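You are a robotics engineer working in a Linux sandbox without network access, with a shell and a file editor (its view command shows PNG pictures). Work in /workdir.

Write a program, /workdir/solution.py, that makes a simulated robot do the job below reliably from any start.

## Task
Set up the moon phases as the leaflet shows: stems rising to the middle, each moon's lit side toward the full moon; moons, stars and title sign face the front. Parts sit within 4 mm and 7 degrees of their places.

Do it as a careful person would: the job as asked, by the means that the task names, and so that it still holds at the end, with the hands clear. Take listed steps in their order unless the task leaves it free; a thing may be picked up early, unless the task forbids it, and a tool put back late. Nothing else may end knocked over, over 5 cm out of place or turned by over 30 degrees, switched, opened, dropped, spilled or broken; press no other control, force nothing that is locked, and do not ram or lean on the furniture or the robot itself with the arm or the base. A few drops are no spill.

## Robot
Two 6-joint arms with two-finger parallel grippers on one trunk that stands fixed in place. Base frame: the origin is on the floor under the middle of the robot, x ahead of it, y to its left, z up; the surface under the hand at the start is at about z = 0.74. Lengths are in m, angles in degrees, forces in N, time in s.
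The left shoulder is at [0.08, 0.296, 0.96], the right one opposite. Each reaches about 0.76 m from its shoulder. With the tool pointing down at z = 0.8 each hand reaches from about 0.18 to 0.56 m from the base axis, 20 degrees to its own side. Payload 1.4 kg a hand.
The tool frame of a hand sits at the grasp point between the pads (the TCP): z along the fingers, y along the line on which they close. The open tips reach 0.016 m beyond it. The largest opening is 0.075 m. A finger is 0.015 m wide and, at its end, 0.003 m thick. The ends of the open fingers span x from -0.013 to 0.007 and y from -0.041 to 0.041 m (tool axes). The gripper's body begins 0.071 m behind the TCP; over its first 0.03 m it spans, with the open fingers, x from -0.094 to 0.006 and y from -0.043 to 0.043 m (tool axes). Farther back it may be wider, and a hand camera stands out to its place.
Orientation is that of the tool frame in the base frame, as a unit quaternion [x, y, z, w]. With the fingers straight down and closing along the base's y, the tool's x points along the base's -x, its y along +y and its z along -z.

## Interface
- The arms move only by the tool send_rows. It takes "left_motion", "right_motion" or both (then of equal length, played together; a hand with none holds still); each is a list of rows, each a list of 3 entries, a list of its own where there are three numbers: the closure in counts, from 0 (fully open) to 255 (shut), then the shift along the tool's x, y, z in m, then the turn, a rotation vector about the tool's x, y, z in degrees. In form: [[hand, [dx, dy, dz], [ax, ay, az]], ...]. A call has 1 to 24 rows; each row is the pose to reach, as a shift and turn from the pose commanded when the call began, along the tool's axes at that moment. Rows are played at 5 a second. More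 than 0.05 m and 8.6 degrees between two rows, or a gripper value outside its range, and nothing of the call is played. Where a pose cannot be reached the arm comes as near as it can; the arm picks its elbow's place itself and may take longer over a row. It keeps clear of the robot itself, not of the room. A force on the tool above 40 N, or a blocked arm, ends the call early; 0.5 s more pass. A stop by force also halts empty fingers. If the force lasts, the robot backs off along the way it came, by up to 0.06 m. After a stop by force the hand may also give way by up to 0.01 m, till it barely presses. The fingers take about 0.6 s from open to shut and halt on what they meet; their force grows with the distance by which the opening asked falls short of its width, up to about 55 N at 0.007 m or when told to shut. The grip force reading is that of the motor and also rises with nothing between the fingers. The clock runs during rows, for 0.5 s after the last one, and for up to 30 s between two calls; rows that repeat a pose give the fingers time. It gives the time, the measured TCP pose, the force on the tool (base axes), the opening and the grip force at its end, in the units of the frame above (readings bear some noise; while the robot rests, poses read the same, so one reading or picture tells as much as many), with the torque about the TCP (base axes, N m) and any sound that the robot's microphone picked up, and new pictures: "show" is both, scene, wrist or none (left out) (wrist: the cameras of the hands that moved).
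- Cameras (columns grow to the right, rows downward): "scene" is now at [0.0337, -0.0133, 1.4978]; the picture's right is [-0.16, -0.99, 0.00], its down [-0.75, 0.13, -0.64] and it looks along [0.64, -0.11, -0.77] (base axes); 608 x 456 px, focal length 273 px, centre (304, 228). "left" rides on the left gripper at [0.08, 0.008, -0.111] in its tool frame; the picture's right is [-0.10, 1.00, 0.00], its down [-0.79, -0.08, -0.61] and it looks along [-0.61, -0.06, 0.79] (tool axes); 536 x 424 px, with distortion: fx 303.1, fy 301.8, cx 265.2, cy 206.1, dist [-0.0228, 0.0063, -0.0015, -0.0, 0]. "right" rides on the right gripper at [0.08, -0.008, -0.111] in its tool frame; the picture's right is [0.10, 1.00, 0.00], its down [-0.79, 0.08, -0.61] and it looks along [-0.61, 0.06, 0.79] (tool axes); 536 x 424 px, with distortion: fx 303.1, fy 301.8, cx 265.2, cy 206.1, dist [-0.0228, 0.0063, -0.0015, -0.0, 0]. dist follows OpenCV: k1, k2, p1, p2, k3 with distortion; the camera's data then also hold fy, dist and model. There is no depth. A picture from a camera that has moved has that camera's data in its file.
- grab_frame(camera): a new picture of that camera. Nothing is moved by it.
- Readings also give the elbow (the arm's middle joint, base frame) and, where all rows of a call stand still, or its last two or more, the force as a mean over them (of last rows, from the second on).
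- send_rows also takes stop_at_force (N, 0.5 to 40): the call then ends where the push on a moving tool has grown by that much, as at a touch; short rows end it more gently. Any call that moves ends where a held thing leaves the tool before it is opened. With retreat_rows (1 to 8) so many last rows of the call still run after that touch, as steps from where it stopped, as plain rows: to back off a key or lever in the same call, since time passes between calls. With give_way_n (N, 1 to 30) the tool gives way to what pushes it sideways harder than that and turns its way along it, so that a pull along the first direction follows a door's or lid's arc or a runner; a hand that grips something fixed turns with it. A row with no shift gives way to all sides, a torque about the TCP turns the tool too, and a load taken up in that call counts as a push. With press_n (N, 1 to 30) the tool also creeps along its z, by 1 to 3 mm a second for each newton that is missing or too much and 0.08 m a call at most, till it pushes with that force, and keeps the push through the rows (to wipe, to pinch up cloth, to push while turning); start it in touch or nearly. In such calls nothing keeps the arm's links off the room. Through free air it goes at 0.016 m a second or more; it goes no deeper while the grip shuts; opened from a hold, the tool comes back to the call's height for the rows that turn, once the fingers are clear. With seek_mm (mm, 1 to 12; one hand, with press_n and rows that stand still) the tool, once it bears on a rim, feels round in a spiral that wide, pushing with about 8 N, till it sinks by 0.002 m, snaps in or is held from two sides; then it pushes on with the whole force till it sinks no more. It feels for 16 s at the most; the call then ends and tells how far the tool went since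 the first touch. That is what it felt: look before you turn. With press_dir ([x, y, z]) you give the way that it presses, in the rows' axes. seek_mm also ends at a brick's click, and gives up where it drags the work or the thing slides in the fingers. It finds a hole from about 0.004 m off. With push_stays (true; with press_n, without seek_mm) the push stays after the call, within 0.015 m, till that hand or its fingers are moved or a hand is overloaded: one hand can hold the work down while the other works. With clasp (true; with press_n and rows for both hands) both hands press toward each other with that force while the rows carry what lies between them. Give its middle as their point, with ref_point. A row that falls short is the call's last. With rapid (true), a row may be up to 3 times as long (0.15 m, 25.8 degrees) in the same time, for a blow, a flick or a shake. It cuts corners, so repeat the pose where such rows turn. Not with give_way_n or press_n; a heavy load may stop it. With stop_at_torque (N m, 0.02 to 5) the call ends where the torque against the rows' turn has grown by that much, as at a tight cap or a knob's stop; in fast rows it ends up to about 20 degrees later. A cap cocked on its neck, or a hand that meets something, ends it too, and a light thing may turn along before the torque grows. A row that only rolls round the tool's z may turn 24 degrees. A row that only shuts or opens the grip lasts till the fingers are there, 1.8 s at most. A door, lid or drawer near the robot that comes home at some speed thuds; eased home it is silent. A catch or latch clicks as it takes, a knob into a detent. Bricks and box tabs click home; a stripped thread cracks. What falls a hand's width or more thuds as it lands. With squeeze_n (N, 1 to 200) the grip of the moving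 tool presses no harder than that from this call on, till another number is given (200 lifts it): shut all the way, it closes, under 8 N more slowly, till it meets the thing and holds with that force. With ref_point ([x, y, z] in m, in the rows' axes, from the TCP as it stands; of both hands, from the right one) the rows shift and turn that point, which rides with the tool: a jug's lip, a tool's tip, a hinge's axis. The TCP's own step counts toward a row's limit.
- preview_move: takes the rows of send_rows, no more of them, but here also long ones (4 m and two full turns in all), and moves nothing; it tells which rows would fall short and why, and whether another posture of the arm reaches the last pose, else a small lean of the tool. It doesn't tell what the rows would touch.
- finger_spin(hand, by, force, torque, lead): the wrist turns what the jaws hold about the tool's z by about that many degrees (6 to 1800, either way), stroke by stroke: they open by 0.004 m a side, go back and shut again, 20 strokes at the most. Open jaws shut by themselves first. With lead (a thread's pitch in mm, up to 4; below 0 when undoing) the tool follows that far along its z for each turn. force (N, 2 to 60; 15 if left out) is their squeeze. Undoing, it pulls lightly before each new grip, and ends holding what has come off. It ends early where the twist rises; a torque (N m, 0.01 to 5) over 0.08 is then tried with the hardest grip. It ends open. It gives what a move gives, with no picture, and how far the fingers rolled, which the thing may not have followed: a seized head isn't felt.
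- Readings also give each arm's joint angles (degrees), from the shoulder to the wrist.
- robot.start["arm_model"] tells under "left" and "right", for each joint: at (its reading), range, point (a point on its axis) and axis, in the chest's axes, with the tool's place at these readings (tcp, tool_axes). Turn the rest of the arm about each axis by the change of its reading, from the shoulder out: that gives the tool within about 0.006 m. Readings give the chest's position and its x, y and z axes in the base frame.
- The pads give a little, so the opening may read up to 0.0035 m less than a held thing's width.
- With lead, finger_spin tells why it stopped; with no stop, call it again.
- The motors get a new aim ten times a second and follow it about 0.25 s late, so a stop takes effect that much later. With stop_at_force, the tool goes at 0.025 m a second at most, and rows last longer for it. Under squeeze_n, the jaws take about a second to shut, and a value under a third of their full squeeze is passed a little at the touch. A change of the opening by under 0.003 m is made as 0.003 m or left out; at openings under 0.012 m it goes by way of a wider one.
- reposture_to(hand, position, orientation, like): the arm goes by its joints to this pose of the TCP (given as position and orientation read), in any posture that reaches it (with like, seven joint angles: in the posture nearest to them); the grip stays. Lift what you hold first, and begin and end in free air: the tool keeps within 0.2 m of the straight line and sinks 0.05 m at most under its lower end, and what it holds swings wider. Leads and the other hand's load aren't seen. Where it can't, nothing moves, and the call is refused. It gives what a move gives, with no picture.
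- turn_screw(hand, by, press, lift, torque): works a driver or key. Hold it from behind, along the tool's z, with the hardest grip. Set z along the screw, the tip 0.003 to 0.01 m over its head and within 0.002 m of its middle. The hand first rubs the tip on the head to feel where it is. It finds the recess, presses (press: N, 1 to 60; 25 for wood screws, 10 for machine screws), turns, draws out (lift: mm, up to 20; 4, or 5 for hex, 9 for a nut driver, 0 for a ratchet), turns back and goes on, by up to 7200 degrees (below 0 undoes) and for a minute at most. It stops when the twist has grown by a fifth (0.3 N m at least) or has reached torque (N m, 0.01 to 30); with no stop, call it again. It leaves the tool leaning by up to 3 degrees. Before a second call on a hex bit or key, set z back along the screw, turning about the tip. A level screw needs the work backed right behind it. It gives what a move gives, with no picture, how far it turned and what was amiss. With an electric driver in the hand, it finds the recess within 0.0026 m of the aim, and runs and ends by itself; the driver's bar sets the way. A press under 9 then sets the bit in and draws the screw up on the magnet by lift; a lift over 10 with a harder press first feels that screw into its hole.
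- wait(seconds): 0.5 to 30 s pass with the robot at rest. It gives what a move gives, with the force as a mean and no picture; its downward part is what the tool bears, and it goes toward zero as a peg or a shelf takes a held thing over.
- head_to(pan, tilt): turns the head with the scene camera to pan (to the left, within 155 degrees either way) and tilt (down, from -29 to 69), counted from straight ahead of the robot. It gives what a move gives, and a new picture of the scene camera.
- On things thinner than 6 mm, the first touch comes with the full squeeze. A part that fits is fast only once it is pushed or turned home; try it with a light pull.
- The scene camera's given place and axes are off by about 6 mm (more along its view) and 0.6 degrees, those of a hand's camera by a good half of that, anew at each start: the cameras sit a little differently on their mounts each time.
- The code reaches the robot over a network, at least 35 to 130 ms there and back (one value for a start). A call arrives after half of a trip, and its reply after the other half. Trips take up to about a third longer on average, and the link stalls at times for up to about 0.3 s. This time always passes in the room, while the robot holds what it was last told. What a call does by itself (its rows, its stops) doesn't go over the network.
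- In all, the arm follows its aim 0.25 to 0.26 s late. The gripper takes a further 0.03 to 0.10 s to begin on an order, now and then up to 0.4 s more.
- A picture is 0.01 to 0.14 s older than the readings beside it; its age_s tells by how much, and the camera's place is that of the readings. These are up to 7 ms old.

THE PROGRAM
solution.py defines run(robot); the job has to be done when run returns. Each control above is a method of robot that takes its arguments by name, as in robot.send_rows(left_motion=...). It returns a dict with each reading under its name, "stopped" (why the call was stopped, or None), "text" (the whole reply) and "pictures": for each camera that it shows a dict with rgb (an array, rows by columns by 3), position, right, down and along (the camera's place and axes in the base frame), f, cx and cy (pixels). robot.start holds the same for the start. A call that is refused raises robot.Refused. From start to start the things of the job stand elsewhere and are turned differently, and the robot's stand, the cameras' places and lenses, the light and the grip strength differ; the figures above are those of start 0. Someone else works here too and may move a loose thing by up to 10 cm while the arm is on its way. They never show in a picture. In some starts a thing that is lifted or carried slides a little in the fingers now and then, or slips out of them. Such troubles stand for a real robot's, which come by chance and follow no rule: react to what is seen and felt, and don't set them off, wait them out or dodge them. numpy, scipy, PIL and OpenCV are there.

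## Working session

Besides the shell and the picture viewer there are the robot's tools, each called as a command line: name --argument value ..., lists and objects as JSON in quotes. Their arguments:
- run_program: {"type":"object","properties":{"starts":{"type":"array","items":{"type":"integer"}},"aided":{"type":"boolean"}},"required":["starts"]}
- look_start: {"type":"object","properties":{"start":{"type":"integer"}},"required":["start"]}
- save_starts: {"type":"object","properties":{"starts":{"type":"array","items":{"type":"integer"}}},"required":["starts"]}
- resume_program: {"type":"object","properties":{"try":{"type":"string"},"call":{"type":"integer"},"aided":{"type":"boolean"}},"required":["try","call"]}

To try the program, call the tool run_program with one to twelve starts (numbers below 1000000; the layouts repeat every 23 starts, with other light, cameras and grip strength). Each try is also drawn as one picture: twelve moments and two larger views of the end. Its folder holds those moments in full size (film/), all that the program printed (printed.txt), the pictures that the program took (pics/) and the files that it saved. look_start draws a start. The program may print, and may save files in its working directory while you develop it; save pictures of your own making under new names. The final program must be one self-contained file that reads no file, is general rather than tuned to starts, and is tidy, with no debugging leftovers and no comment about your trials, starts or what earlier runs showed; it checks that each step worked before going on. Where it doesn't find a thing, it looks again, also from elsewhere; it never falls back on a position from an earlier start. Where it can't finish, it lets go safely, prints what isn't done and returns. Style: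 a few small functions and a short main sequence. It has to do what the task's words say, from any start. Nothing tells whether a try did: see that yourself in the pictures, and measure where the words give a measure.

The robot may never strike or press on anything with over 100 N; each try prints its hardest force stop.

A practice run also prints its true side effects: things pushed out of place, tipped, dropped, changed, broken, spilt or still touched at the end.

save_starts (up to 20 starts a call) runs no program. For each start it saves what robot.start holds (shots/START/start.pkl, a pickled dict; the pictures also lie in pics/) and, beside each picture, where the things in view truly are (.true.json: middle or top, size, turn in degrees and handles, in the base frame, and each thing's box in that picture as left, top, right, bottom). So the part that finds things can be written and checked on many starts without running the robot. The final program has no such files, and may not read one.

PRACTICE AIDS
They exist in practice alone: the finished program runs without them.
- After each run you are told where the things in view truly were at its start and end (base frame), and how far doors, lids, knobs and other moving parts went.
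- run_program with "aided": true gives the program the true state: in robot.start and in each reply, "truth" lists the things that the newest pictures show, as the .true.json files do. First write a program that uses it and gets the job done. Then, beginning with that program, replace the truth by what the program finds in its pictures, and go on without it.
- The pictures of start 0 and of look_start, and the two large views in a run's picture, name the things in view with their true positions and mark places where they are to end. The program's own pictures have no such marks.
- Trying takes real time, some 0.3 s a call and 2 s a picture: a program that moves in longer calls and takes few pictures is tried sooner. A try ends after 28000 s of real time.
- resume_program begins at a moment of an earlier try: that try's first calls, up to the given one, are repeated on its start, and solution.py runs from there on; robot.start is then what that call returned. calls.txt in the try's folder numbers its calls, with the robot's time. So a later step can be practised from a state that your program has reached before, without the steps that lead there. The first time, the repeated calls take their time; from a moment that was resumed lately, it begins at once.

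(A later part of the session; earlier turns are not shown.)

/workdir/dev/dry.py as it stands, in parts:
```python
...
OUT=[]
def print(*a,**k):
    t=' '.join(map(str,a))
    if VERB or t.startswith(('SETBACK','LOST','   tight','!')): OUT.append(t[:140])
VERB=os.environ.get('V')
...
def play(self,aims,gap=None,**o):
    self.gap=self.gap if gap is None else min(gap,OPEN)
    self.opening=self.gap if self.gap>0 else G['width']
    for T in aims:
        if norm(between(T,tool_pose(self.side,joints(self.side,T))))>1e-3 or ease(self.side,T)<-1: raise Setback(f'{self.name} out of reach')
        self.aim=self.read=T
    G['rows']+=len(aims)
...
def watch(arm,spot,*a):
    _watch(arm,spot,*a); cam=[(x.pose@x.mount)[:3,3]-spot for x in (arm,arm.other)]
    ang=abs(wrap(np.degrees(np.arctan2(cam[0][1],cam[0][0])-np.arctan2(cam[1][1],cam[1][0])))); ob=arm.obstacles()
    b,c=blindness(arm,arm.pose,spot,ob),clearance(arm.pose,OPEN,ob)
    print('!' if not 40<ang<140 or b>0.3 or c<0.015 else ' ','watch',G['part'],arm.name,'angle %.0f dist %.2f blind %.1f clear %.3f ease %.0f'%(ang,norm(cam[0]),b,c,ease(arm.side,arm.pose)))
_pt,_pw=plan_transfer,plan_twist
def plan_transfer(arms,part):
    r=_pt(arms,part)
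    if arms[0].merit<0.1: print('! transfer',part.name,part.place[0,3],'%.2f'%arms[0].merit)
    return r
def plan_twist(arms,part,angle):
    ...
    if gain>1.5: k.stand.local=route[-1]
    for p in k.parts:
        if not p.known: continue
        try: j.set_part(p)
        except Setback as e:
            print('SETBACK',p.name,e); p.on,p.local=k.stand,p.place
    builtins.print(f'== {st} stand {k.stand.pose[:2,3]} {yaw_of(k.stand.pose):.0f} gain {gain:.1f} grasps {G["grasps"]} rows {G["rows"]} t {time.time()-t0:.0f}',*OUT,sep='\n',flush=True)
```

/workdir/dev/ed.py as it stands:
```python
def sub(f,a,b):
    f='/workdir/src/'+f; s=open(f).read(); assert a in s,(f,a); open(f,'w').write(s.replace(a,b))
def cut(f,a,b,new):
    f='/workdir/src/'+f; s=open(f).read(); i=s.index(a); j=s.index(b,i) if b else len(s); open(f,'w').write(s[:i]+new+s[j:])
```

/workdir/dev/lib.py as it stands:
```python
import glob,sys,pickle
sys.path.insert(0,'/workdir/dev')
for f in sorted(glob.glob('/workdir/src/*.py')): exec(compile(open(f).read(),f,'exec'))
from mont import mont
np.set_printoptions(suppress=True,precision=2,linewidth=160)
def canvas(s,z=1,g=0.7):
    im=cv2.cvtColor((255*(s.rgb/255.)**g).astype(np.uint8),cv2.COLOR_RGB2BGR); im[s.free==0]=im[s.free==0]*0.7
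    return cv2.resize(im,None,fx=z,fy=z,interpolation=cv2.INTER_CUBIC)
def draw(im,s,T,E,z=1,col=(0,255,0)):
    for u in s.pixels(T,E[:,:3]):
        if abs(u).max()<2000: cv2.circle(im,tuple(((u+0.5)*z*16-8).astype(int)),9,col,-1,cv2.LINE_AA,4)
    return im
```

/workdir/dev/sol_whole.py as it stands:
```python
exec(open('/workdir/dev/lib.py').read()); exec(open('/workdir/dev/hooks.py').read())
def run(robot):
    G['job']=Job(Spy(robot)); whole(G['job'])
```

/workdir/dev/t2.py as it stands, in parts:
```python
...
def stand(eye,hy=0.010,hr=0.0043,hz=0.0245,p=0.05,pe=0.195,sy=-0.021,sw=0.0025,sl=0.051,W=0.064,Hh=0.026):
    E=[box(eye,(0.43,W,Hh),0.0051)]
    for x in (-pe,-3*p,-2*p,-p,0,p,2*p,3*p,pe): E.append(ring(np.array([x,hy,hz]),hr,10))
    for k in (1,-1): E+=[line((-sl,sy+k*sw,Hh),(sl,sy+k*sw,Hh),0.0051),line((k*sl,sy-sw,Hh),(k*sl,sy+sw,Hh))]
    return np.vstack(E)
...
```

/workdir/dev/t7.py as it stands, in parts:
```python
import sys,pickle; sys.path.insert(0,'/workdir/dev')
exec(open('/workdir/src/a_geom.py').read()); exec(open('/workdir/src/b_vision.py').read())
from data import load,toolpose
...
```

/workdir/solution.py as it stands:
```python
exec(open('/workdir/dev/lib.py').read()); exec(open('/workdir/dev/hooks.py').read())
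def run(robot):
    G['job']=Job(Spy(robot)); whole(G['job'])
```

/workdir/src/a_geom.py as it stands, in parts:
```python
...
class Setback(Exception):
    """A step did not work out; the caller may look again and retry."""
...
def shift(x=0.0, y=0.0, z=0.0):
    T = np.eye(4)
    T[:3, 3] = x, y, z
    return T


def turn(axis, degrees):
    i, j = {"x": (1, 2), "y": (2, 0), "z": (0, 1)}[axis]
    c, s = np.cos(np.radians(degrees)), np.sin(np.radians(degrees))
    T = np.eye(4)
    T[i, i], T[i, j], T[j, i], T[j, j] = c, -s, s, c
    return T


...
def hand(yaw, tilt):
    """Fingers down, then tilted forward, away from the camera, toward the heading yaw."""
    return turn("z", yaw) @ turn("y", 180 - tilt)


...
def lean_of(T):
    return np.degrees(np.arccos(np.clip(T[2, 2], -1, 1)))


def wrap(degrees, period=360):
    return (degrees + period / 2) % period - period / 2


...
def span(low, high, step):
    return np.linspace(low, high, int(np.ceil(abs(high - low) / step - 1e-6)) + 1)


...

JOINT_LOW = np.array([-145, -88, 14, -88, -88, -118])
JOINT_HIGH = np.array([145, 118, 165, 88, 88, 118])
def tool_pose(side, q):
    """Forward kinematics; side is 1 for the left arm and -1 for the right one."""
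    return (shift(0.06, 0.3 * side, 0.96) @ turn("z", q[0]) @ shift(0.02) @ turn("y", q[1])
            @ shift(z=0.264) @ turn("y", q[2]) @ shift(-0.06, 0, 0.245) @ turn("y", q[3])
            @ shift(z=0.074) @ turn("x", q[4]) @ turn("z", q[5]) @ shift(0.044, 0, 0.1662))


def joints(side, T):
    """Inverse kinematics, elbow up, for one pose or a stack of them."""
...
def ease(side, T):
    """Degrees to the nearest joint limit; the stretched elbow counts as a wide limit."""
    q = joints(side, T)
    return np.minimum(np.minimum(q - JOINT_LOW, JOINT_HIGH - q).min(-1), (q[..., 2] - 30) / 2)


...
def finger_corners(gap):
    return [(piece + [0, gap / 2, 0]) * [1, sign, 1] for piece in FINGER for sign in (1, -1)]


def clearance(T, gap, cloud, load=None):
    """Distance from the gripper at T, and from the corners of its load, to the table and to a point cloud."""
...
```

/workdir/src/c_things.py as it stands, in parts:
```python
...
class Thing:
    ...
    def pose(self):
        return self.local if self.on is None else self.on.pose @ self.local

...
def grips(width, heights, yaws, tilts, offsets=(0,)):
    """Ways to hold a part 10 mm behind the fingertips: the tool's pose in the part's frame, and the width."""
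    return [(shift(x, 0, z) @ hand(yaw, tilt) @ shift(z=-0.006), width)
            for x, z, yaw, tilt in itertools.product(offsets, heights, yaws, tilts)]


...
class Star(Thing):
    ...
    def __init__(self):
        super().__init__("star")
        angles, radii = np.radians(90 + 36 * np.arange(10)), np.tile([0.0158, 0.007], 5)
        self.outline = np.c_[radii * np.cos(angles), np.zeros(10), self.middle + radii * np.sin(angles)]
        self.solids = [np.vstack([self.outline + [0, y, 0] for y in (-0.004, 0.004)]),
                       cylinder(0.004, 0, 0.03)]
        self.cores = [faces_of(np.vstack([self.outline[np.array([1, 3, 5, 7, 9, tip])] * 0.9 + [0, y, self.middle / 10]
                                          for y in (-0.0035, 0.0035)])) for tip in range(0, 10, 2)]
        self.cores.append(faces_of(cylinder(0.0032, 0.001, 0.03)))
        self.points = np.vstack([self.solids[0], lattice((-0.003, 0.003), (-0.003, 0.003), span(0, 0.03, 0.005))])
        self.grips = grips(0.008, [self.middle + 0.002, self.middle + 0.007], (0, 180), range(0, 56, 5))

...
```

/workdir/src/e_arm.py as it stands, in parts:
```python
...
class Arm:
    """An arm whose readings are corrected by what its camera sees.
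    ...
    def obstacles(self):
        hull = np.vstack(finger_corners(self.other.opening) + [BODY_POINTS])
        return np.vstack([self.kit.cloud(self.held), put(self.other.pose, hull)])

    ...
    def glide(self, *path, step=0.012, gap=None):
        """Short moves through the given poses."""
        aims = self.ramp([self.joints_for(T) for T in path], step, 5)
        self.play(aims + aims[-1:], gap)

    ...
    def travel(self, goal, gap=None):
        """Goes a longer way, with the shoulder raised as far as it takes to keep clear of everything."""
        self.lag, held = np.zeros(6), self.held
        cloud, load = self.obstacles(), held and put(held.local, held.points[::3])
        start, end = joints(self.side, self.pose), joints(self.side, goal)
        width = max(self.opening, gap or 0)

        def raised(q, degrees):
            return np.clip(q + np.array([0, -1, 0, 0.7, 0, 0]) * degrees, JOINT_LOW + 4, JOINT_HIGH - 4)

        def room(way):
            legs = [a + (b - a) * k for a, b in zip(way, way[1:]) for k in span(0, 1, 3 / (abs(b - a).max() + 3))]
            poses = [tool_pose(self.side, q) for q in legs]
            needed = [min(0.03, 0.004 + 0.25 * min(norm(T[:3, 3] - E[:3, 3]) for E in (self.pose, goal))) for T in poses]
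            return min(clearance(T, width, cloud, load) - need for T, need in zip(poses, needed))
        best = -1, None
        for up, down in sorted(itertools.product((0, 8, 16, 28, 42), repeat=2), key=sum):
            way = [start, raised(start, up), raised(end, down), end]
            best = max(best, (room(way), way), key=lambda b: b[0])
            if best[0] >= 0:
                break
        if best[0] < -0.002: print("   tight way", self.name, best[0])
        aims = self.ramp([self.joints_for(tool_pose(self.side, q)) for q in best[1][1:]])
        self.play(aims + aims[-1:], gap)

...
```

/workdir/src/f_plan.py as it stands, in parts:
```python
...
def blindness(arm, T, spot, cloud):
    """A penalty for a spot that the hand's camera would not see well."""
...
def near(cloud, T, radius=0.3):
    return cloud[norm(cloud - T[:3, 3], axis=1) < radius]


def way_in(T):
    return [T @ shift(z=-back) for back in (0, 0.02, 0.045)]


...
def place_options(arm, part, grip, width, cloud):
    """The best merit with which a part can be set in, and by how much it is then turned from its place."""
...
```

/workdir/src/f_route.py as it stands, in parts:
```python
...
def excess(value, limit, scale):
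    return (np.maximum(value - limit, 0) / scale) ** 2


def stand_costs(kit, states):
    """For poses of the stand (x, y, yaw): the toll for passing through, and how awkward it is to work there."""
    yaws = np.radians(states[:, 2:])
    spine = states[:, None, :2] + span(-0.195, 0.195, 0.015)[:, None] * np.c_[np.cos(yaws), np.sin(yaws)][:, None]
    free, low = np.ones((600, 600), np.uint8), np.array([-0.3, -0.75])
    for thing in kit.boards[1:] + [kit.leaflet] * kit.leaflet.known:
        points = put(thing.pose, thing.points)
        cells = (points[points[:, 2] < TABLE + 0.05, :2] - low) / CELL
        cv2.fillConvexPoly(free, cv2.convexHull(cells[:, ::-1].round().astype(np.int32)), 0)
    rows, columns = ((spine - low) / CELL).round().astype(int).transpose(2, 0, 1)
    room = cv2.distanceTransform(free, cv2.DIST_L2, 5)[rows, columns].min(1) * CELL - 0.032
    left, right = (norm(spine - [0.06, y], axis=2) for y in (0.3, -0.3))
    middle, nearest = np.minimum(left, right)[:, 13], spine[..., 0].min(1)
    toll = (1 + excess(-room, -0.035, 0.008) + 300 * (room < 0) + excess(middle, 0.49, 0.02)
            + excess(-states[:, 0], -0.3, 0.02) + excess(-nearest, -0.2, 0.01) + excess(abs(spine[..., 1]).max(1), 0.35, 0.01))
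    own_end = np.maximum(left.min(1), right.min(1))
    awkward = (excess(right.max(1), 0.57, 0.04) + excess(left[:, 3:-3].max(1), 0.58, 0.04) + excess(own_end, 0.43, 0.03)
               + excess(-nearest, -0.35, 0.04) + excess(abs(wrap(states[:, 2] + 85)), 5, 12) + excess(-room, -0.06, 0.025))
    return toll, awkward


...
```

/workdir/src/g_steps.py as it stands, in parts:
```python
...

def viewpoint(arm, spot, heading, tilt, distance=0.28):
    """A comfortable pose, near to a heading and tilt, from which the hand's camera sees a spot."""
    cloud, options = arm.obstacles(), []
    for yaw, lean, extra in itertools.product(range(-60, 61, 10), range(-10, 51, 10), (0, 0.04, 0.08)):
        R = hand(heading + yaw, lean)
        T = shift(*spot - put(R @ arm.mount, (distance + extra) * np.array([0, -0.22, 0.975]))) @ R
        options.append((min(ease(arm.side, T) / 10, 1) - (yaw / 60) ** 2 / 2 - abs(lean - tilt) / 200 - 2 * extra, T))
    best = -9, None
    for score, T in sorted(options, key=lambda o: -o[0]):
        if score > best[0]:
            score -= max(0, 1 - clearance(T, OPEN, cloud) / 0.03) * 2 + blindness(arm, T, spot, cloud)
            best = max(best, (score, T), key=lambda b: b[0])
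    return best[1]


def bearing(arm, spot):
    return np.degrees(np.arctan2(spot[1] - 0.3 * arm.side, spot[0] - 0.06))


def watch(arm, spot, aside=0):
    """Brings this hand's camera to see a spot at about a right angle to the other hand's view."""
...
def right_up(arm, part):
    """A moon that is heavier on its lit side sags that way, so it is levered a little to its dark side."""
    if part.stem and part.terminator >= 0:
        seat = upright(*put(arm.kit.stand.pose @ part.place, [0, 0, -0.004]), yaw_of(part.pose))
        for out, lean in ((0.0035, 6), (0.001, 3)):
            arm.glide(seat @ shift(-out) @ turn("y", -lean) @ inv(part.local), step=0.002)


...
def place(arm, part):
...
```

```bash
cd /workdir && cat > /tmp/e.py <<'EOF'
exec(open('/workdir/dev/ed.py').read())
sub('f_route.py','excess(-nearest, -0.35, 0.04)','excess(-nearest, -0.36, 0.03)')
cut('g_steps.py','def viewpoint','def bearing','''def viewpoint(arm, spot, heading, tilt, distance=0.28):
    """A comfortable pose, near to a heading and tilt, from which the hand's camera sees a spot."""
    cloud, options = near(arm.obstacles(), shift(*spot), 0.6), []
    for yaw, lean in itertools.product(range(-80, 81, 10), range(-10, 51, 10)):
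        R = hand(heading + yaw, lean)
        for extra, aside in itertools.product((0, 0.04, 0.08, 0.12), (-0.3, 0, 0.3)):
            T = shift(*spot - put(R @ arm.mount, (distance + extra) * np.array([aside, -0.22, 0.975]))) @ R
            off = wrap(np.degrees(np.arctan2(*(spot - (T @ arm.mount)[:3, 3])[1::-1])) - heading)
            options.append((-(off / 60) ** 2 / 2 - abs(lean - tilt) / 200 - 2 * extra - abs(aside) / 2, T))
    easy, best = ease(arm.side, np.array([T for _, T in options])), (-9, None)
    for score, T in sorted([(s + min(e / 12, 1), T) for (s, T), e in zip(options, easy) if e > 4], key=lambda o: -o[0]):
        if score > best[0]:
            score -= 4 * max(0, 1 - clearance(T, OPEN, cloud) / 0.03) + blindness(arm, T, spot, cloud)
            best = max(best, (score, T), key=lambda b: b[0])
    if best[1] is None:
        raise Setback(f"the {arm.name} hand finds no place to look from")
    return best[1]


''')
sub('e_arm.py','''        if best[0] < -0.002: print("   tight way", self.name, best[0])''','''        if best[0] < -0.002: print("   tight way", self.name, round(best[0], 3), self.why(best[1], width, cloud, load))''')
EOF
python /tmp/e.py
cat >> dev/hooks.py <<'EOF'
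def _why(self,way,width,cloud,load):
    legs=[(i+k,a+(b-a)*k) for i,(a,b) in enumerate(zip(way,way[1:])) for k in span(0,1,0.1)]
    c,t,T=min(((clearance(tool_pose(self.side,q),width,cloud,load),t,tool_pose(self.side,q)) for t,q in legs),key=lambda x:x[0])
    names={'fix':np.vstack(FIXTURES),'hand':put(self.other.pose,np.vstack(finger_corners(self.other.opening)+[BODY_POINTS]))}
    names.update({p.name:put(p.pose,p.points) for p in self.kit.boards+self.kit.parts+[self.kit.leaflet] if p.known and p is not self.held})
    return 'clear %.3f at %.1f'%(c,t)+' '+min(names,key=lambda n:clearance(T,width,names[n],load))+' in '+sys._getframe(2).f_code.co_name
Arm.why=_why
EOF
cat > dev/dryall.sh <<'EOF'
cd /workdir; export OMP_NUM_THREADS=1 OPENBLAS_NUM_THREADS=1
a=(); b=(); i=0; for s in "$@"; do if (( i++ % 2 )); then b+=($s); else a+=($s); fi; done
python dev/dry.py ${a[@]} > /tmp/d1.txt 2>&1 & python dev/dry.py ${b[@]} > /tmp/d2.txt 2>&1; wait; cat /tmp/d1.txt /tmp/d2.txt
EOF
sed -i 's/not 40<ang<140 or b>0.3/not 30<ang<150 or b>0.5/' dev/dry.py; bash dev/dryall.sh $(seq 0 22)
```

```text
== 0 stand [0.42 0.01] -72 gain 10.6 grasps 22 rows 2450 t 29
   tight way left -0.008 clear 0.020 at 1.4 fix in watch
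   tight way left -0.008 clear 0.020 at 1.6 fix in park
   tight way left -0.012 clear 0.017 at 1.4 fix in watch
! transfer star -0.195 -0.23
   tight way left -0.005 clear 0.009 at 1.8 fix in grasp
   tight way left -0.011 clear 0.014 at 2.7 hand in watch
== 2 stand [ 0.43 -0.03] -75 gain 2.6 grasps 22 rows 2524 t 32
   tight way left -0.003 clear 0.023 at 1.3 fix in watch
! transfer crescent moon 0.15 -0.39
! transfer star -0.195 0.07
   tight way left -0.008 clear 0.017 at 2.7 hand in watch
== 4 stand [0.43 0.07] -68 gain 6.8 grasps 22 rows 2438 t 30
   tight way left -0.01 clear 0.017 at 1.6 fix in watch
   tight way left -0.01 clear 0.017 at 1.4 fix in park
! transfer star -0.195 -0.44
   tight way right -0.018 clear 0.003 at 0.3 fix in park
   tight way left -0.01 clear 0.023 at 1.3 fix in watch
== 6 stand [0.42 0.01] -74 gain 18.1 grasps 22 rows 2480 t 32
   tight way left -0.008 clear 0.020 at 1.4 fix in watch
SETBACK crescent moon left out of reach
   tight way left -0.005 clear -0.001 at 0.0 stand in grasp
! transfer star -0.195 -0.13
   tight way left -0.007 clear 0.011 at 2.0 fix in grasp
   tight way right -0.005 clear 0.023 at 2.7 hand in watch
== 8 stand [ 0.34 -0.06] -89 gain 202.8 grasps 21 rows 2412 t 32
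   tight way left -0.008 clear 0.023 at 1.4 fix in watch
   tight way left -0.008 clear 0.023 at 1.6 fix in park
   tight way right -0.004 clear 0.012 at 0.0 fix in grasp
   tight way left -0.008 clear 0.022 at 1.4 fix in watch
   tight way right -0.004 clear 0.027 at 1.3 fix in watch
   tight way right -0.004 clear 0.027 at 1.7 fix in park
   tight way right -0.008 clear 0.023 at 1.4 fix in watch
   tight way right -0.008 clear 0.023 at 1.6 fix in park
   tight way right -0.005 clear 0.024 at 1.4 fix in watch
   tight way left -0.016 clear 0.015 at 1.3 hand in park
SETBACK star no grip takes the star to its place
! watch title sign left angle 152 dist 0.35 blind 0.8 clear 0.032 ease 18
== 10 stand [ 0.45 -0.05] -95 gain 6.3 grasps 23 rows 2626 t 31
SETBACK half moon right out of reach
! transfer star -0.195 -0.31
   tight way left -0.006 clear 0.023 at 2.8 hand in watch
== 12 stand [ 0.45 -0.04] -86 gain 224.4 grasps 21 rows 2480 t 29
SETBACK half moon left out of reach
   tight way left -0.005 clear -0.001 at 0.0 full moon in grasp
! transfer star -0.195 -0.12
   tight way left -0.006 clear 0.017 at 2.6 hand in watch
== 14 stand [0.45 0.03] -81 gain 13.2 grasps 22 rows 2535 t 30
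! transfer star -0.195 -0.04
   tight way right -0.005 clear 0.017 at 2.6 hand in watch
== 16 stand [ 0.37 -0.04] -91 gain 191.7 grasps 21 rows 2408 t 26
   tight way left -0.008 clear 0.025 at 1.4 fix in watch
SETBACK star no grip takes the star to its place
   tight way right -0.014 clear 0.019 at 1.4 fix in watch
== 18 stand [0.41 0.04] -72 gain 9.7 grasps 23 rows 2482 t 33
   tight way left -0.009 clear 0.015 at 1.4 fix in watch
SETBACK crescent moon left out of reach
   tight way left -0.005 clear -0.001 at 0.0 full moon in grasp
! transfer star -0.195 -0.30
   tight way right -0.003 clear 0.006 at 0.2 fix in park
   tight way right -0.005 clear 0.021 at 2.5 hand in watch
== 20 stand [ 0.36 -0.01] -92 gain 88.7 grasps 22 rows 2511 t 29
   tight way left -0.006 clear 0.021 at 1.4 fix in watch
   tight way right -0.002 clear 0.025 at 1.3 fix in watch
   tight way right -0.012 clear 0.018 at 1.7 hand in watch
! transfer star -0.195 -0.32
   tight way right -0.004 clear 0.010 at 0.2 fix in park
== 22 stand [0.43 0.05] -74 gain 18.9 grasps 19 rows 2103 t 26
! transfer star -0.195 -0.49
== 1 stand [0.42 0.03] -76 gain 27.6 grasps 22 rows 2456 t 31
   tight way left -0.016 clear 0.012 at 1.4 fix in watch
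! transfer star -0.195 -0.29
   tight way left -0.011 clear 0.012 at 2.7 hand in watch
== 3 stand [0.42 0.04] -68 gain 28.3 grasps 22 rows 2532 t 26
! transfer star -0.195 -0.19
   tight way right -0.005 clear 0.008 at 0.1 fix in park
   tight way left -0.019 clear -0.002 at 2.2 fix in grasp
   tight way left -0.011 clear 0.012 at 2.7 hand in watch
== 5 stand [ 0.41 -0.02] -77 gain 53.2 grasps 22 rows 2543 t 31
   tight way left -0.007 clear 0.021 at 1.6 fix in watch
! transfer crescent moon 0.15 -0.25
! transfer star -0.195 0.04
   tight way left -0.006 clear 0.009 at 2.0 fix in grasp
   tight way left -0.01 clear 0.016 at 2.7 hand in watch
== 7 stand [ 0.34 -0.06] -91 gain 45.4 grasps 24 rows 2680 t 34
   tight way left -0.011 clear 0.020 at 1.4 fix in watch
   tight way left -0.011 clear 0.020 at 1.6 fix in park
   tight way left -0.003 clear 0.027 at 1.2 fix in watch
! transfer gibbous moon 0.05 -0.10
   tight way left -0.003 clear 0.003 at 0.0 fix in insert
   tight way right -0.027 clear 0.003 at 1.4 fix in watch
! transfer star -0.195 0.01
== 9 stand [ 0.35 -0.01] -90 gain 18.9 grasps 23 rows 2530 t 33
   tight way left -0.016 clear 0.016 at 1.5 fix in watch
   tight way left -0.016 clear 0.016 at 1.5 fix in park
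   tight way left -0.008 clear 0.022 at 1.3 fix in watch
   tight way left -0.008 clear 0.022 at 1.7 fix in park
   tight way left -0.01 clear 0.013 at 1.4 fix in watch
   tight way right -0.004 clear 0.028 at 1.4 fix in watch
! transfer half moon 0.1 -0.02
   tight way right -0.01 clear 0.020 at 1.2 fix in watch
! transfer star -0.195 -0.31
   tight way left -0.004 clear 0.029 at 1.3 fix in watch
== 11 stand [0.42 0.01] -70 gain 5.3 grasps 24 rows 2660 t 34
   tight way left -0.011 clear 0.017 at 1.4 fix in watch
   tight way left -0.011 clear 0.017 at 1.6 fix in park
! transfer star -0.195 0.05
   tight way right -0.005 clear 0.004 at 0.1 fix in park
   tight way left -0.011 clear 0.003 at 1.8 fix in grasp
   tight way left -0.01 clear 0.014 at 2.7 hand in watch
== 13 stand [0.34 0.  ] -89 gain 221.6 grasps 22 rows 2550 t 33
   tight way left -0.004 clear 0.028 at 1.4 fix in watch
   tight way left -0.004 clear 0.028 at 1.6 fix in park
   tight way left -0.004 clear 0.026 at 1.2 fix in watch
   tight way left -0.004 clear 0.026 at 1.8 fix in park
   tight way left -0.011 clear 0.013 at 1.4 fix in watch
! transfer star -0.195 -0.31
   tight way left -0.007 clear 0.023 at 2.4 hand in watch
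== 15 stand [ 0.4  -0.04] -87 gain 210.1 grasps 21 rows 2500 t 31
   tight way left -0.002 clear 0.028 at 1.4 fix in watch
   tight way left -0.002 clear 0.028 at 1.6 fix in park
! transfer half moon 0.1 0.10
! transfer star -0.195 -0.13
   tight way left -0.013 clear 0.016 at 2.8 hand in watch
== 17 stand [0.3  0.02] -91 gain 10.0 grasps 19 rows 2326 t 40
   tight way left -0.009 clear 0.020 at 1.3 fix in watch
   tight way left -0.009 clear 0.020 at 1.7 fix in park
   tight way left -0.003 clear 0.028 at 1.4 fix in watch
   tight way left -0.003 clear 0.028 at 1.6 fix in park
   tight way left -0.014 clear 0.017 at 1.4 fix in watch
   tight way left -0.014 clear 0.017 at 1.6 fix in park
   tight way left -0.003 clear 0.014 at 1.3 fix in watch
   tight way left -0.003 clear 0.014 at 1.7 fix in park
   tight way right -0.008 clear 0.026 at 1.3 fix in watch
SETBACK star no grip takes the star to its place
   tight way left -0.026 clear 0.006 at 2.5 hand in watch
== 19 stand [ 0.34 -0.09] -90 gain 82.6 grasps 22 rows 2538 t 35
   tight way left -0.006 clear 0.025 at 1.4 fix in watch
   tight way left -0.006 clear 0.025 at 1.6 fix in park
   tight way left -0.003 clear 0.027 at 1.2 fix in watch
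   tight way right -0.014 clear 0.017 at 1.4 fix in watch
   tight way right -0.014 clear 0.017 at 1.6 fix in park
   tight way right -0.005 clear 0.023 at 1.8 hand in watch
   tight way left -0.003 clear 0.027 at 1.6 hand in watch
   tight way left -0.002 clear 0.023 at 1.8 fix in grasp
! watch title sign left angle 147 dist 0.35 blind 0.7 clear 0.031 ease 11
== 21 stand [0.4 0. ] -75 gain 8.3 grasps 22 rows 2495 t 32
! transfer star -0.195 -0.10
   tight way right -0.005 clear 0.010 at 0.1 fix in park
   tight way left -0.019 clear -0.008 at 1.9 fix in grasp
   tight way left -0.012 clear 0.013 at 2.7 hand in watch
```

```bash
cd /workdir && cat > /tmp/e.py <<'EOF'
s=open('/workdir/dev/dry.py').read()
s=s.replace("raise Setback(f'{self.name} out of reach')","raise Setback(f'{self.name} out of reach {joints(self.side,T).round()} '+'<'.join(sys._getframe(i).f_code.co_name for i in range(1,5)))")
s=s.replace("print('SETBACK',p.name,e)","print('SETBACK',p.name,p.place[0,3],e)")
s=s.replace("    if VERB or t.startswith(('SETBACK','LOST','   tight','!')): OUT.append(t[:140])","    if VERB or t.startswith(('SETBACK','LOST','!')) or t.startswith('   tight') and float(t.split()[5])<0.008 and a[2]<-0.006: OUT.append(t[:160])")
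open('/workdir/dev/dry.py','w').write(s)
EOF
python /tmp/e.py; bash dev/dryall.sh 6 10 12 18 8 16; V=1 python dev/dry.py 16 | tail -12;  V=1 python dev/dry.py 4 | tail -12
```

```text
== 6 stand [0.42 0.01] -74 gain 18.1 grasps 22 rows 2480 t 30
SETBACK crescent moon 0.15 left out of reach [-47.  71.  26.  52.  -7. -11.] play<glide<right_up<place
! transfer star -0.195 -0.13
== 12 stand [ 0.45 -0.04] -86 gain 224.4 grasps 21 rows 2480 t 29
SETBACK half moon 0.1 left out of reach [-48.  68.  28.  53.  -1.  -2.] play<glide<right_up<place
! transfer star -0.195 -0.12
== 8 stand [ 0.34 -0.06] -89 gain 202.8 grasps 21 rows 2412 t 31
SETBACK star -0.195 no grip takes the star to its place
! watch title sign left angle 152 dist 0.35 blind 0.8 clear 0.032 ease 18
== 10 stand [ 0.45 -0.05] -95 gain 6.3 grasps 23 rows 2626 t 30
SETBACK half moon -0.1 right out of reach [ 39.  64.  27.  75. -14. -44.] play<glide<release<twist
! transfer star -0.195 -0.31
== 18 stand [0.41 0.04] -72 gain 9.7 grasps 23 rows 2482 t 32
SETBACK crescent moon 0.15 left out of reach [-45.  70.  27.  58.  -1.  -2.] play<glide<right_up<place
! transfer star -0.195 -0.30
== 16 stand [ 0.37 -0.04] -91 gain 191.7 grasps 21 rows 2408 t 26
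SETBACK star -0.195 no grip takes the star to its place
   place 0 1.1414757482530535
  watch crescent moon right angle 104 dist 0.34 blind 0.0 clear 0.042 ease 26
SETBACK star -0.195 no grip takes the star to its place
star right 0.008 tilt 40 [-0.    0.    0.05] 0 1.290268427427721
   opening 0.008
   place -180 1.0342563171895645
  watch star left angle 115 dist 0.34 blind 0.0 clear 0.035 ease 16
title sign left 0.004 tilt 15 [-0.02  0.    0.03] 0 0.7250790214638192
   opening 0.004
   place 0 0.5231974343799389
   tight way right -0.014 clear 0.019 at 1.4 fix in watch
  watch title sign right angle 114 dist 0.35 blind 0.0 clear 0.031 ease 35
   opening 0.008
star right 0.008 tilt 40 [ 0.   -0.    0.05] 0 0.8014925221594094
   opening 0.008
   place -10 0.6635309229142172
  watch star left angle 114 dist 0.26 blind 0.0 clear 0.030 ease 32
 twist star right 0.008 tilt 0 [-0.    0.    0.05] 10.0 10.0 0.7014500249371194
   opening 0.008
title sign right 0.004 tilt 10 [ 0.02 -0.    0.03] 0 0.7502745164254457
   opening 0.004
   place 0 0.4979982134573622
   tight way left -0.01 clear 0.023 at 1.3 fix in watch
  watch title sign left angle 122 dist 0.35 blind 0.1 clear 0.036 ease 29
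```

```bash
cd /workdir && cat > /tmp/e.py <<'EOF'
exec(open('/workdir/dev/ed.py').read())
sub('c_things.py','''        self.grips = grips(0.008, [self.middle + 0.002, self.middle + 0.007], (0, 180), range(0, 56, 5))''','''        self.grips = (grips(0.008, [self.middle + 0.002, self.middle + 0.007], (0, 180), range(0, 56, 5))
                      + grips(0.030, [self.middle + 0.005], (90, -90), range(15, 56, 5)))''')
s=open('/workdir/dev/dry.py').read()
s=s.replace("ease(self.side,T)<-1:","ease(self.side,T)<-1 and joints(self.side,T)[2]>29 or joints(self.side,T)[2]<20:")
s=s.replace("""    if arms[0].merit<0.1: print('! transfer',part.name,part.place[0,3],'%.2f'%arms[0].merit)
""","""    arm,g,w,y=r; k=arm.kit; c=near(k.cloud(part,part.stem),k.stand.pose@part.place); m,y2=place_options(arm,part,g,w,c)
    A,B=part.pose@turn('z',y)@g,k.stand.pose@part.place@turn('z',y2)@turn('x',part.lean)@g; cl=[min(clearance(T,w+SPARE,cc) for T in way_in(P))*1000 for P,cc in ((A,k.cloud(part)),(B,c))]; es=[ease(arm.side,P) for P in (A,B)]
    print('!' if min(es)<5 or min(cl)<2 else ' ','transfer',part.name,part.place[0,3],arm.name[0],w,'tilt %.0f'%lean_of(g@turn('y',180)),'merit %.2f'%arms[0].merit,'ease',np.round(es),'clear',np.round(cl),'blind %.1f'%blindness(arm,shift(z=part.depth+0.004)@B,put(k.stand.pose@part.place,[0,0,part.depth-0.004]),c),'yaw',y2)
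""")
s=s.replace("    for p in k.parts:\n        if not p.known","    for p in k.stems+[k.moons[int(i)] for i in os.environ.get('O','0123456')]+k.stars+[k.sign]:\n        if not p.known")
open('/workdir/dev/dry.py','w').write(s)
EOF
python /tmp/e.py; bash dev/dryall.sh 6 10 12 18 8 16 4 17; echo;  O=1205634 bash dev/dryall.sh 6 10 12 18 8 16 4 17
```

```text
== 6 stand [0.42 0.01] -74 gain 18.1 grasps 22 rows 2480 t 34
SETBACK crescent moon 0.15 left out of reach [-47.  75.  19.  57.  -6. -11.] play<glide<right_up<place
== 12 stand [ 0.45 -0.04] -86 gain 224.4 grasps 21 rows 2484 t 32
SETBACK half moon 0.1 left out of reach [-48.  72.  19.  58.  -1.  -2.] play<glide<right_up<place
== 8 stand [ 0.34 -0.06] -89 gain 202.8 grasps 23 rows 2621 t 36
! watch title sign left angle 152 dist 0.35 blind 0.8 clear 0.032 ease 18
== 4 stand [0.43 0.07] -68 gain 6.8 grasps 22 rows 2438 t 32
   tight way right -0.018 clear 0.003 at 0.3 fix in park
== 10 stand [ 0.45 -0.05] -95 gain 6.3 grasps 23 rows 2649 t 33
== 18 stand [0.41 0.04] -72 gain 9.7 grasps 24 rows 2593 t 34
== 16 stand [ 0.37 -0.04] -91 gain 191.7 grasps 23 rows 2607 t 30
! transfer star -0.195 r 0.03 tilt 20 merit -0.28 ease [12.  5.] clear [16.  0.] blind 0.1 yaw 60
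== 17 stand [0.3  0.02] -91 gain 10.0 grasps 21 rows 2543 t 42
! transfer star -0.195 r 0.03 tilt 30 merit -0.30 ease [36.  6.] clear [14.  1.] blind 0.0 yaw 110
! watch star left angle 172 dist 0.34 blind 0.0 clear 0.033 ease 26
   tight way left -0.026 clear 0.006 at 2.5 hand in watch

== 6 stand [0.42 0.01] -74 gain 18.1 grasps 21 rows 2440 t 35
== 12 stand [ 0.45 -0.04] -86 gain 224.4 grasps 22 rows 2516 t 32
SETBACK half moon 0.1 left out of reach [-48.  72.  19.  58.  -1.  -2.] play<glide<right_up<place
== 8 stand [ 0.34 -0.06] -89 gain 202.8 grasps 21 rows 2515 t 35
   tight way right -0.028 clear -0.000 at 1.7 hand in watch
   tight way right -0.025 clear 0.005 at 1.6 fix in park
! watch title sign left angle 152 dist 0.35 blind 0.8 clear 0.032 ease 18
== 4 stand [0.43 0.07] -68 gain 6.8 grasps 21 rows 2385 t 31
   tight way right -0.018 clear 0.003 at 0.3 fix in park
== 10 stand [ 0.45 -0.05] -95 gain 6.3 grasps 24 rows 2643 t 35
== 18 stand [0.41 0.04] -72 gain 9.7 grasps 24 rows 2603 t 34
== 16 stand [ 0.37 -0.04] -91 gain 191.7 grasps 22 rows 2514 t 30
   tight way right -0.014 clear 0.006 at 1.4 fix in watch
! transfer star -0.195 r 0.03 tilt 20 merit -0.28 ease [12.  5.] clear [16.  0.] blind 0.1 yaw 60
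== 17 stand [0.3  0.02] -91 gain 10.0 grasps 19 rows 2246 t 41
SETBACK crescent moon 0.15 right out of reach [ 98. -17. 106.  90.  30.  19.] play<travel<park<grasp
! transfer star -0.195 r 0.03 tilt 30 merit -0.30 ease [36.  6.] clear [14.  1.] blind 0.0 yaw 110
! watch star left angle 172 dist 0.34 blind 0.0 clear 0.033 ease 26
   tight way left -0.026 clear 0.006 at 2.5 hand in watch
```

```bash
cd /workdir && cat > /tmp/e.py <<'EOF'
exec(open('/workdir/dev/ed.py').read())
sub('g_steps.py','''            arm.glide(seat @ shift(-out) @ turn("y", -lean) @ inv(part.local), step=0.002)''','''            ways = [seat @ way @ inv(part.local) for way in (shift(-out) @ turn("y", -lean), shift(-out - 0.0015))]
            arm.glide(max(ways, key=lambda T: min(ease(arm.side, T), 3)), step=0.002)''')
cut('e_arm.py','''        def raised(q''','''        def room''','''        def raised(q, degrees):
            return np.clip(q + np.array([0, -1, 0, 0.7, 0, 0]) * degrees, JOINT_LOW + 4, JOINT_HIGH - 4)

''')
sub('e_arm.py','''        best = -1, None
        for up, down in sorted(itertools.product((0, 8, 16, 28, 42), repeat=2), key=sum):
            way = [start, raised(start, up), raised(end, down), end]
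''','''        lifts = sorted(itertools.product((0, 8, 16, 28, 42), repeat=2), key=sum)
        best, detours = (-1, None), np.random.default_rng(0).normal(0, 9, (2 * len(lifts), 2, 6))
        for (up, down), (out, back) in zip(lifts * 3, [(0, 0)] * len(lifts) + list(detours)):
            way = [start, raised(start + out, up), raised(end + back, down), end]
''')
sub('e_arm.py','''            if best[0] >= 0:''','''            if best[0] >= -0.008 * np.any(out):''')
EOF
python /tmp/e.py; bash dev/dryall.sh 6 12 8 4 17 7 3 21 22 1 
```

```text
== 6 stand [0.42 0.01] -74 gain 18.1 grasps 23 rows 2574 t 36
== 8 stand [ 0.34 -0.06] -89 gain 202.8 grasps 23 rows 2632 t 36
! watch title sign left angle 152 dist 0.35 blind 0.8 clear 0.032 ease 18
== 17 stand [0.3  0.02] -91 gain 10.0 grasps 21 rows 2538 t 45
! transfer star -0.195 r 0.03 tilt 30 merit -0.30 ease [36.  6.] clear [14.  1.] blind 0.0 yaw 110
! watch star left angle 172 dist 0.34 blind 0.0 clear 0.033 ease 26
SETBACK title sign 0.0 left out of reach [  1. -16.  95.  91.  -1. -19.] play<travel<watch<watch
== 3 stand [0.42 0.04] -68 gain 28.3 grasps 23 rows 2615 t 31
SETBACK title sign 0.0 left out of reach [  1. -16.  95.  91.  -1. -19.] play<travel<watch<watch
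== 22 stand [0.43 0.05] -74 gain 18.9 grasps 19 rows 2093 t 29
! transfer star -0.195 r 0.008 tilt 40 merit -0.49 ease [21.  4.] clear [13. -0.] blind 0.0 yaw 110
== 12 stand [ 0.45 -0.04] -86 gain 224.4 grasps 22 rows 2586 t 33
== 4 stand [0.43 0.07] -68 gain 6.8 grasps 22 rows 2351 t 34
SETBACK star -0.195 right out of reach [ 98.   2.  68.  91.  29. -42.] play<travel<park<grasp
== 7 stand [ 0.34 -0.06] -91 gain 45.4 grasps 24 rows 2696 t 38
== 21 stand [0.4 0. ] -75 gain 8.3 grasps 22 rows 2459 t 36
   tight way left -0.008 clear 0.005 at 2.6 fix in grasp
SETBACK title sign 0.0 left out of reach [  1. -16.  95.  91.  -1. -19.] play<travel<watch<watch
== 1 stand [0.42 0.03] -76 gain 27.6 grasps 22 rows 2422 t 34
SETBACK title sign 0.0 left out of reach [  1. -16.  95.  91.  -1. -19.] play<travel<watch<watch
```

```bash
cd /workdir && cat > /tmp/e.py <<'EOF'
exec(open('/workdir/dev/ed.py').read())
sub('a_geom.py','JOINT_LOW = np.array([-145, -88, 14, -88, -88, -118])','JOINT_LOW = np.array([-145, -88, 14, -88, -88, -118])')
sub('e_arm.py','''JOINT_LOW + 4, JOINT_HIGH - 4)''','''np.maximum(JOINT_LOW + 4, [-99, -35, 0, -99, -99, -199]), JOINT_HIGH - 4)''')
EOF
python /tmp/e.py; bash dev/dryall.sh 4 17 3 21 1 8; cp dev/sol_whole.py solution.py
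```

```text
== 4 stand [0.43 0.07] -68 gain 6.8 grasps 22 rows 2458 t 33
== 3 stand [0.42 0.04] -68 gain 28.3 grasps 23 rows 2663 t 32
== 1 stand [0.42 0.03] -76 gain 27.6 grasps 22 rows 2470 t 34
== 17 stand [0.3  0.02] -91 gain 10.0 grasps 21 rows 2581 t 44
! transfer star -0.195 r 0.03 tilt 30 merit -0.30 ease [36.  6.] clear [14.  1.] blind 0.0 yaw 110
! watch star left angle 172 dist 0.34 blind 0.0 clear 0.033 ease 26
== 21 stand [0.4 0. ] -75 gain 8.3 grasps 22 rows 2530 t 36
   tight way left -0.008 clear 0.003 at 2.9 crescent moon in grasp
== 8 stand [ 0.34 -0.06] -89 gain 202.8 grasps 23 rows 2632 t 35
! watch title sign left angle 152 dist 0.35 blind 0.8 clear 0.032 ease 18
```

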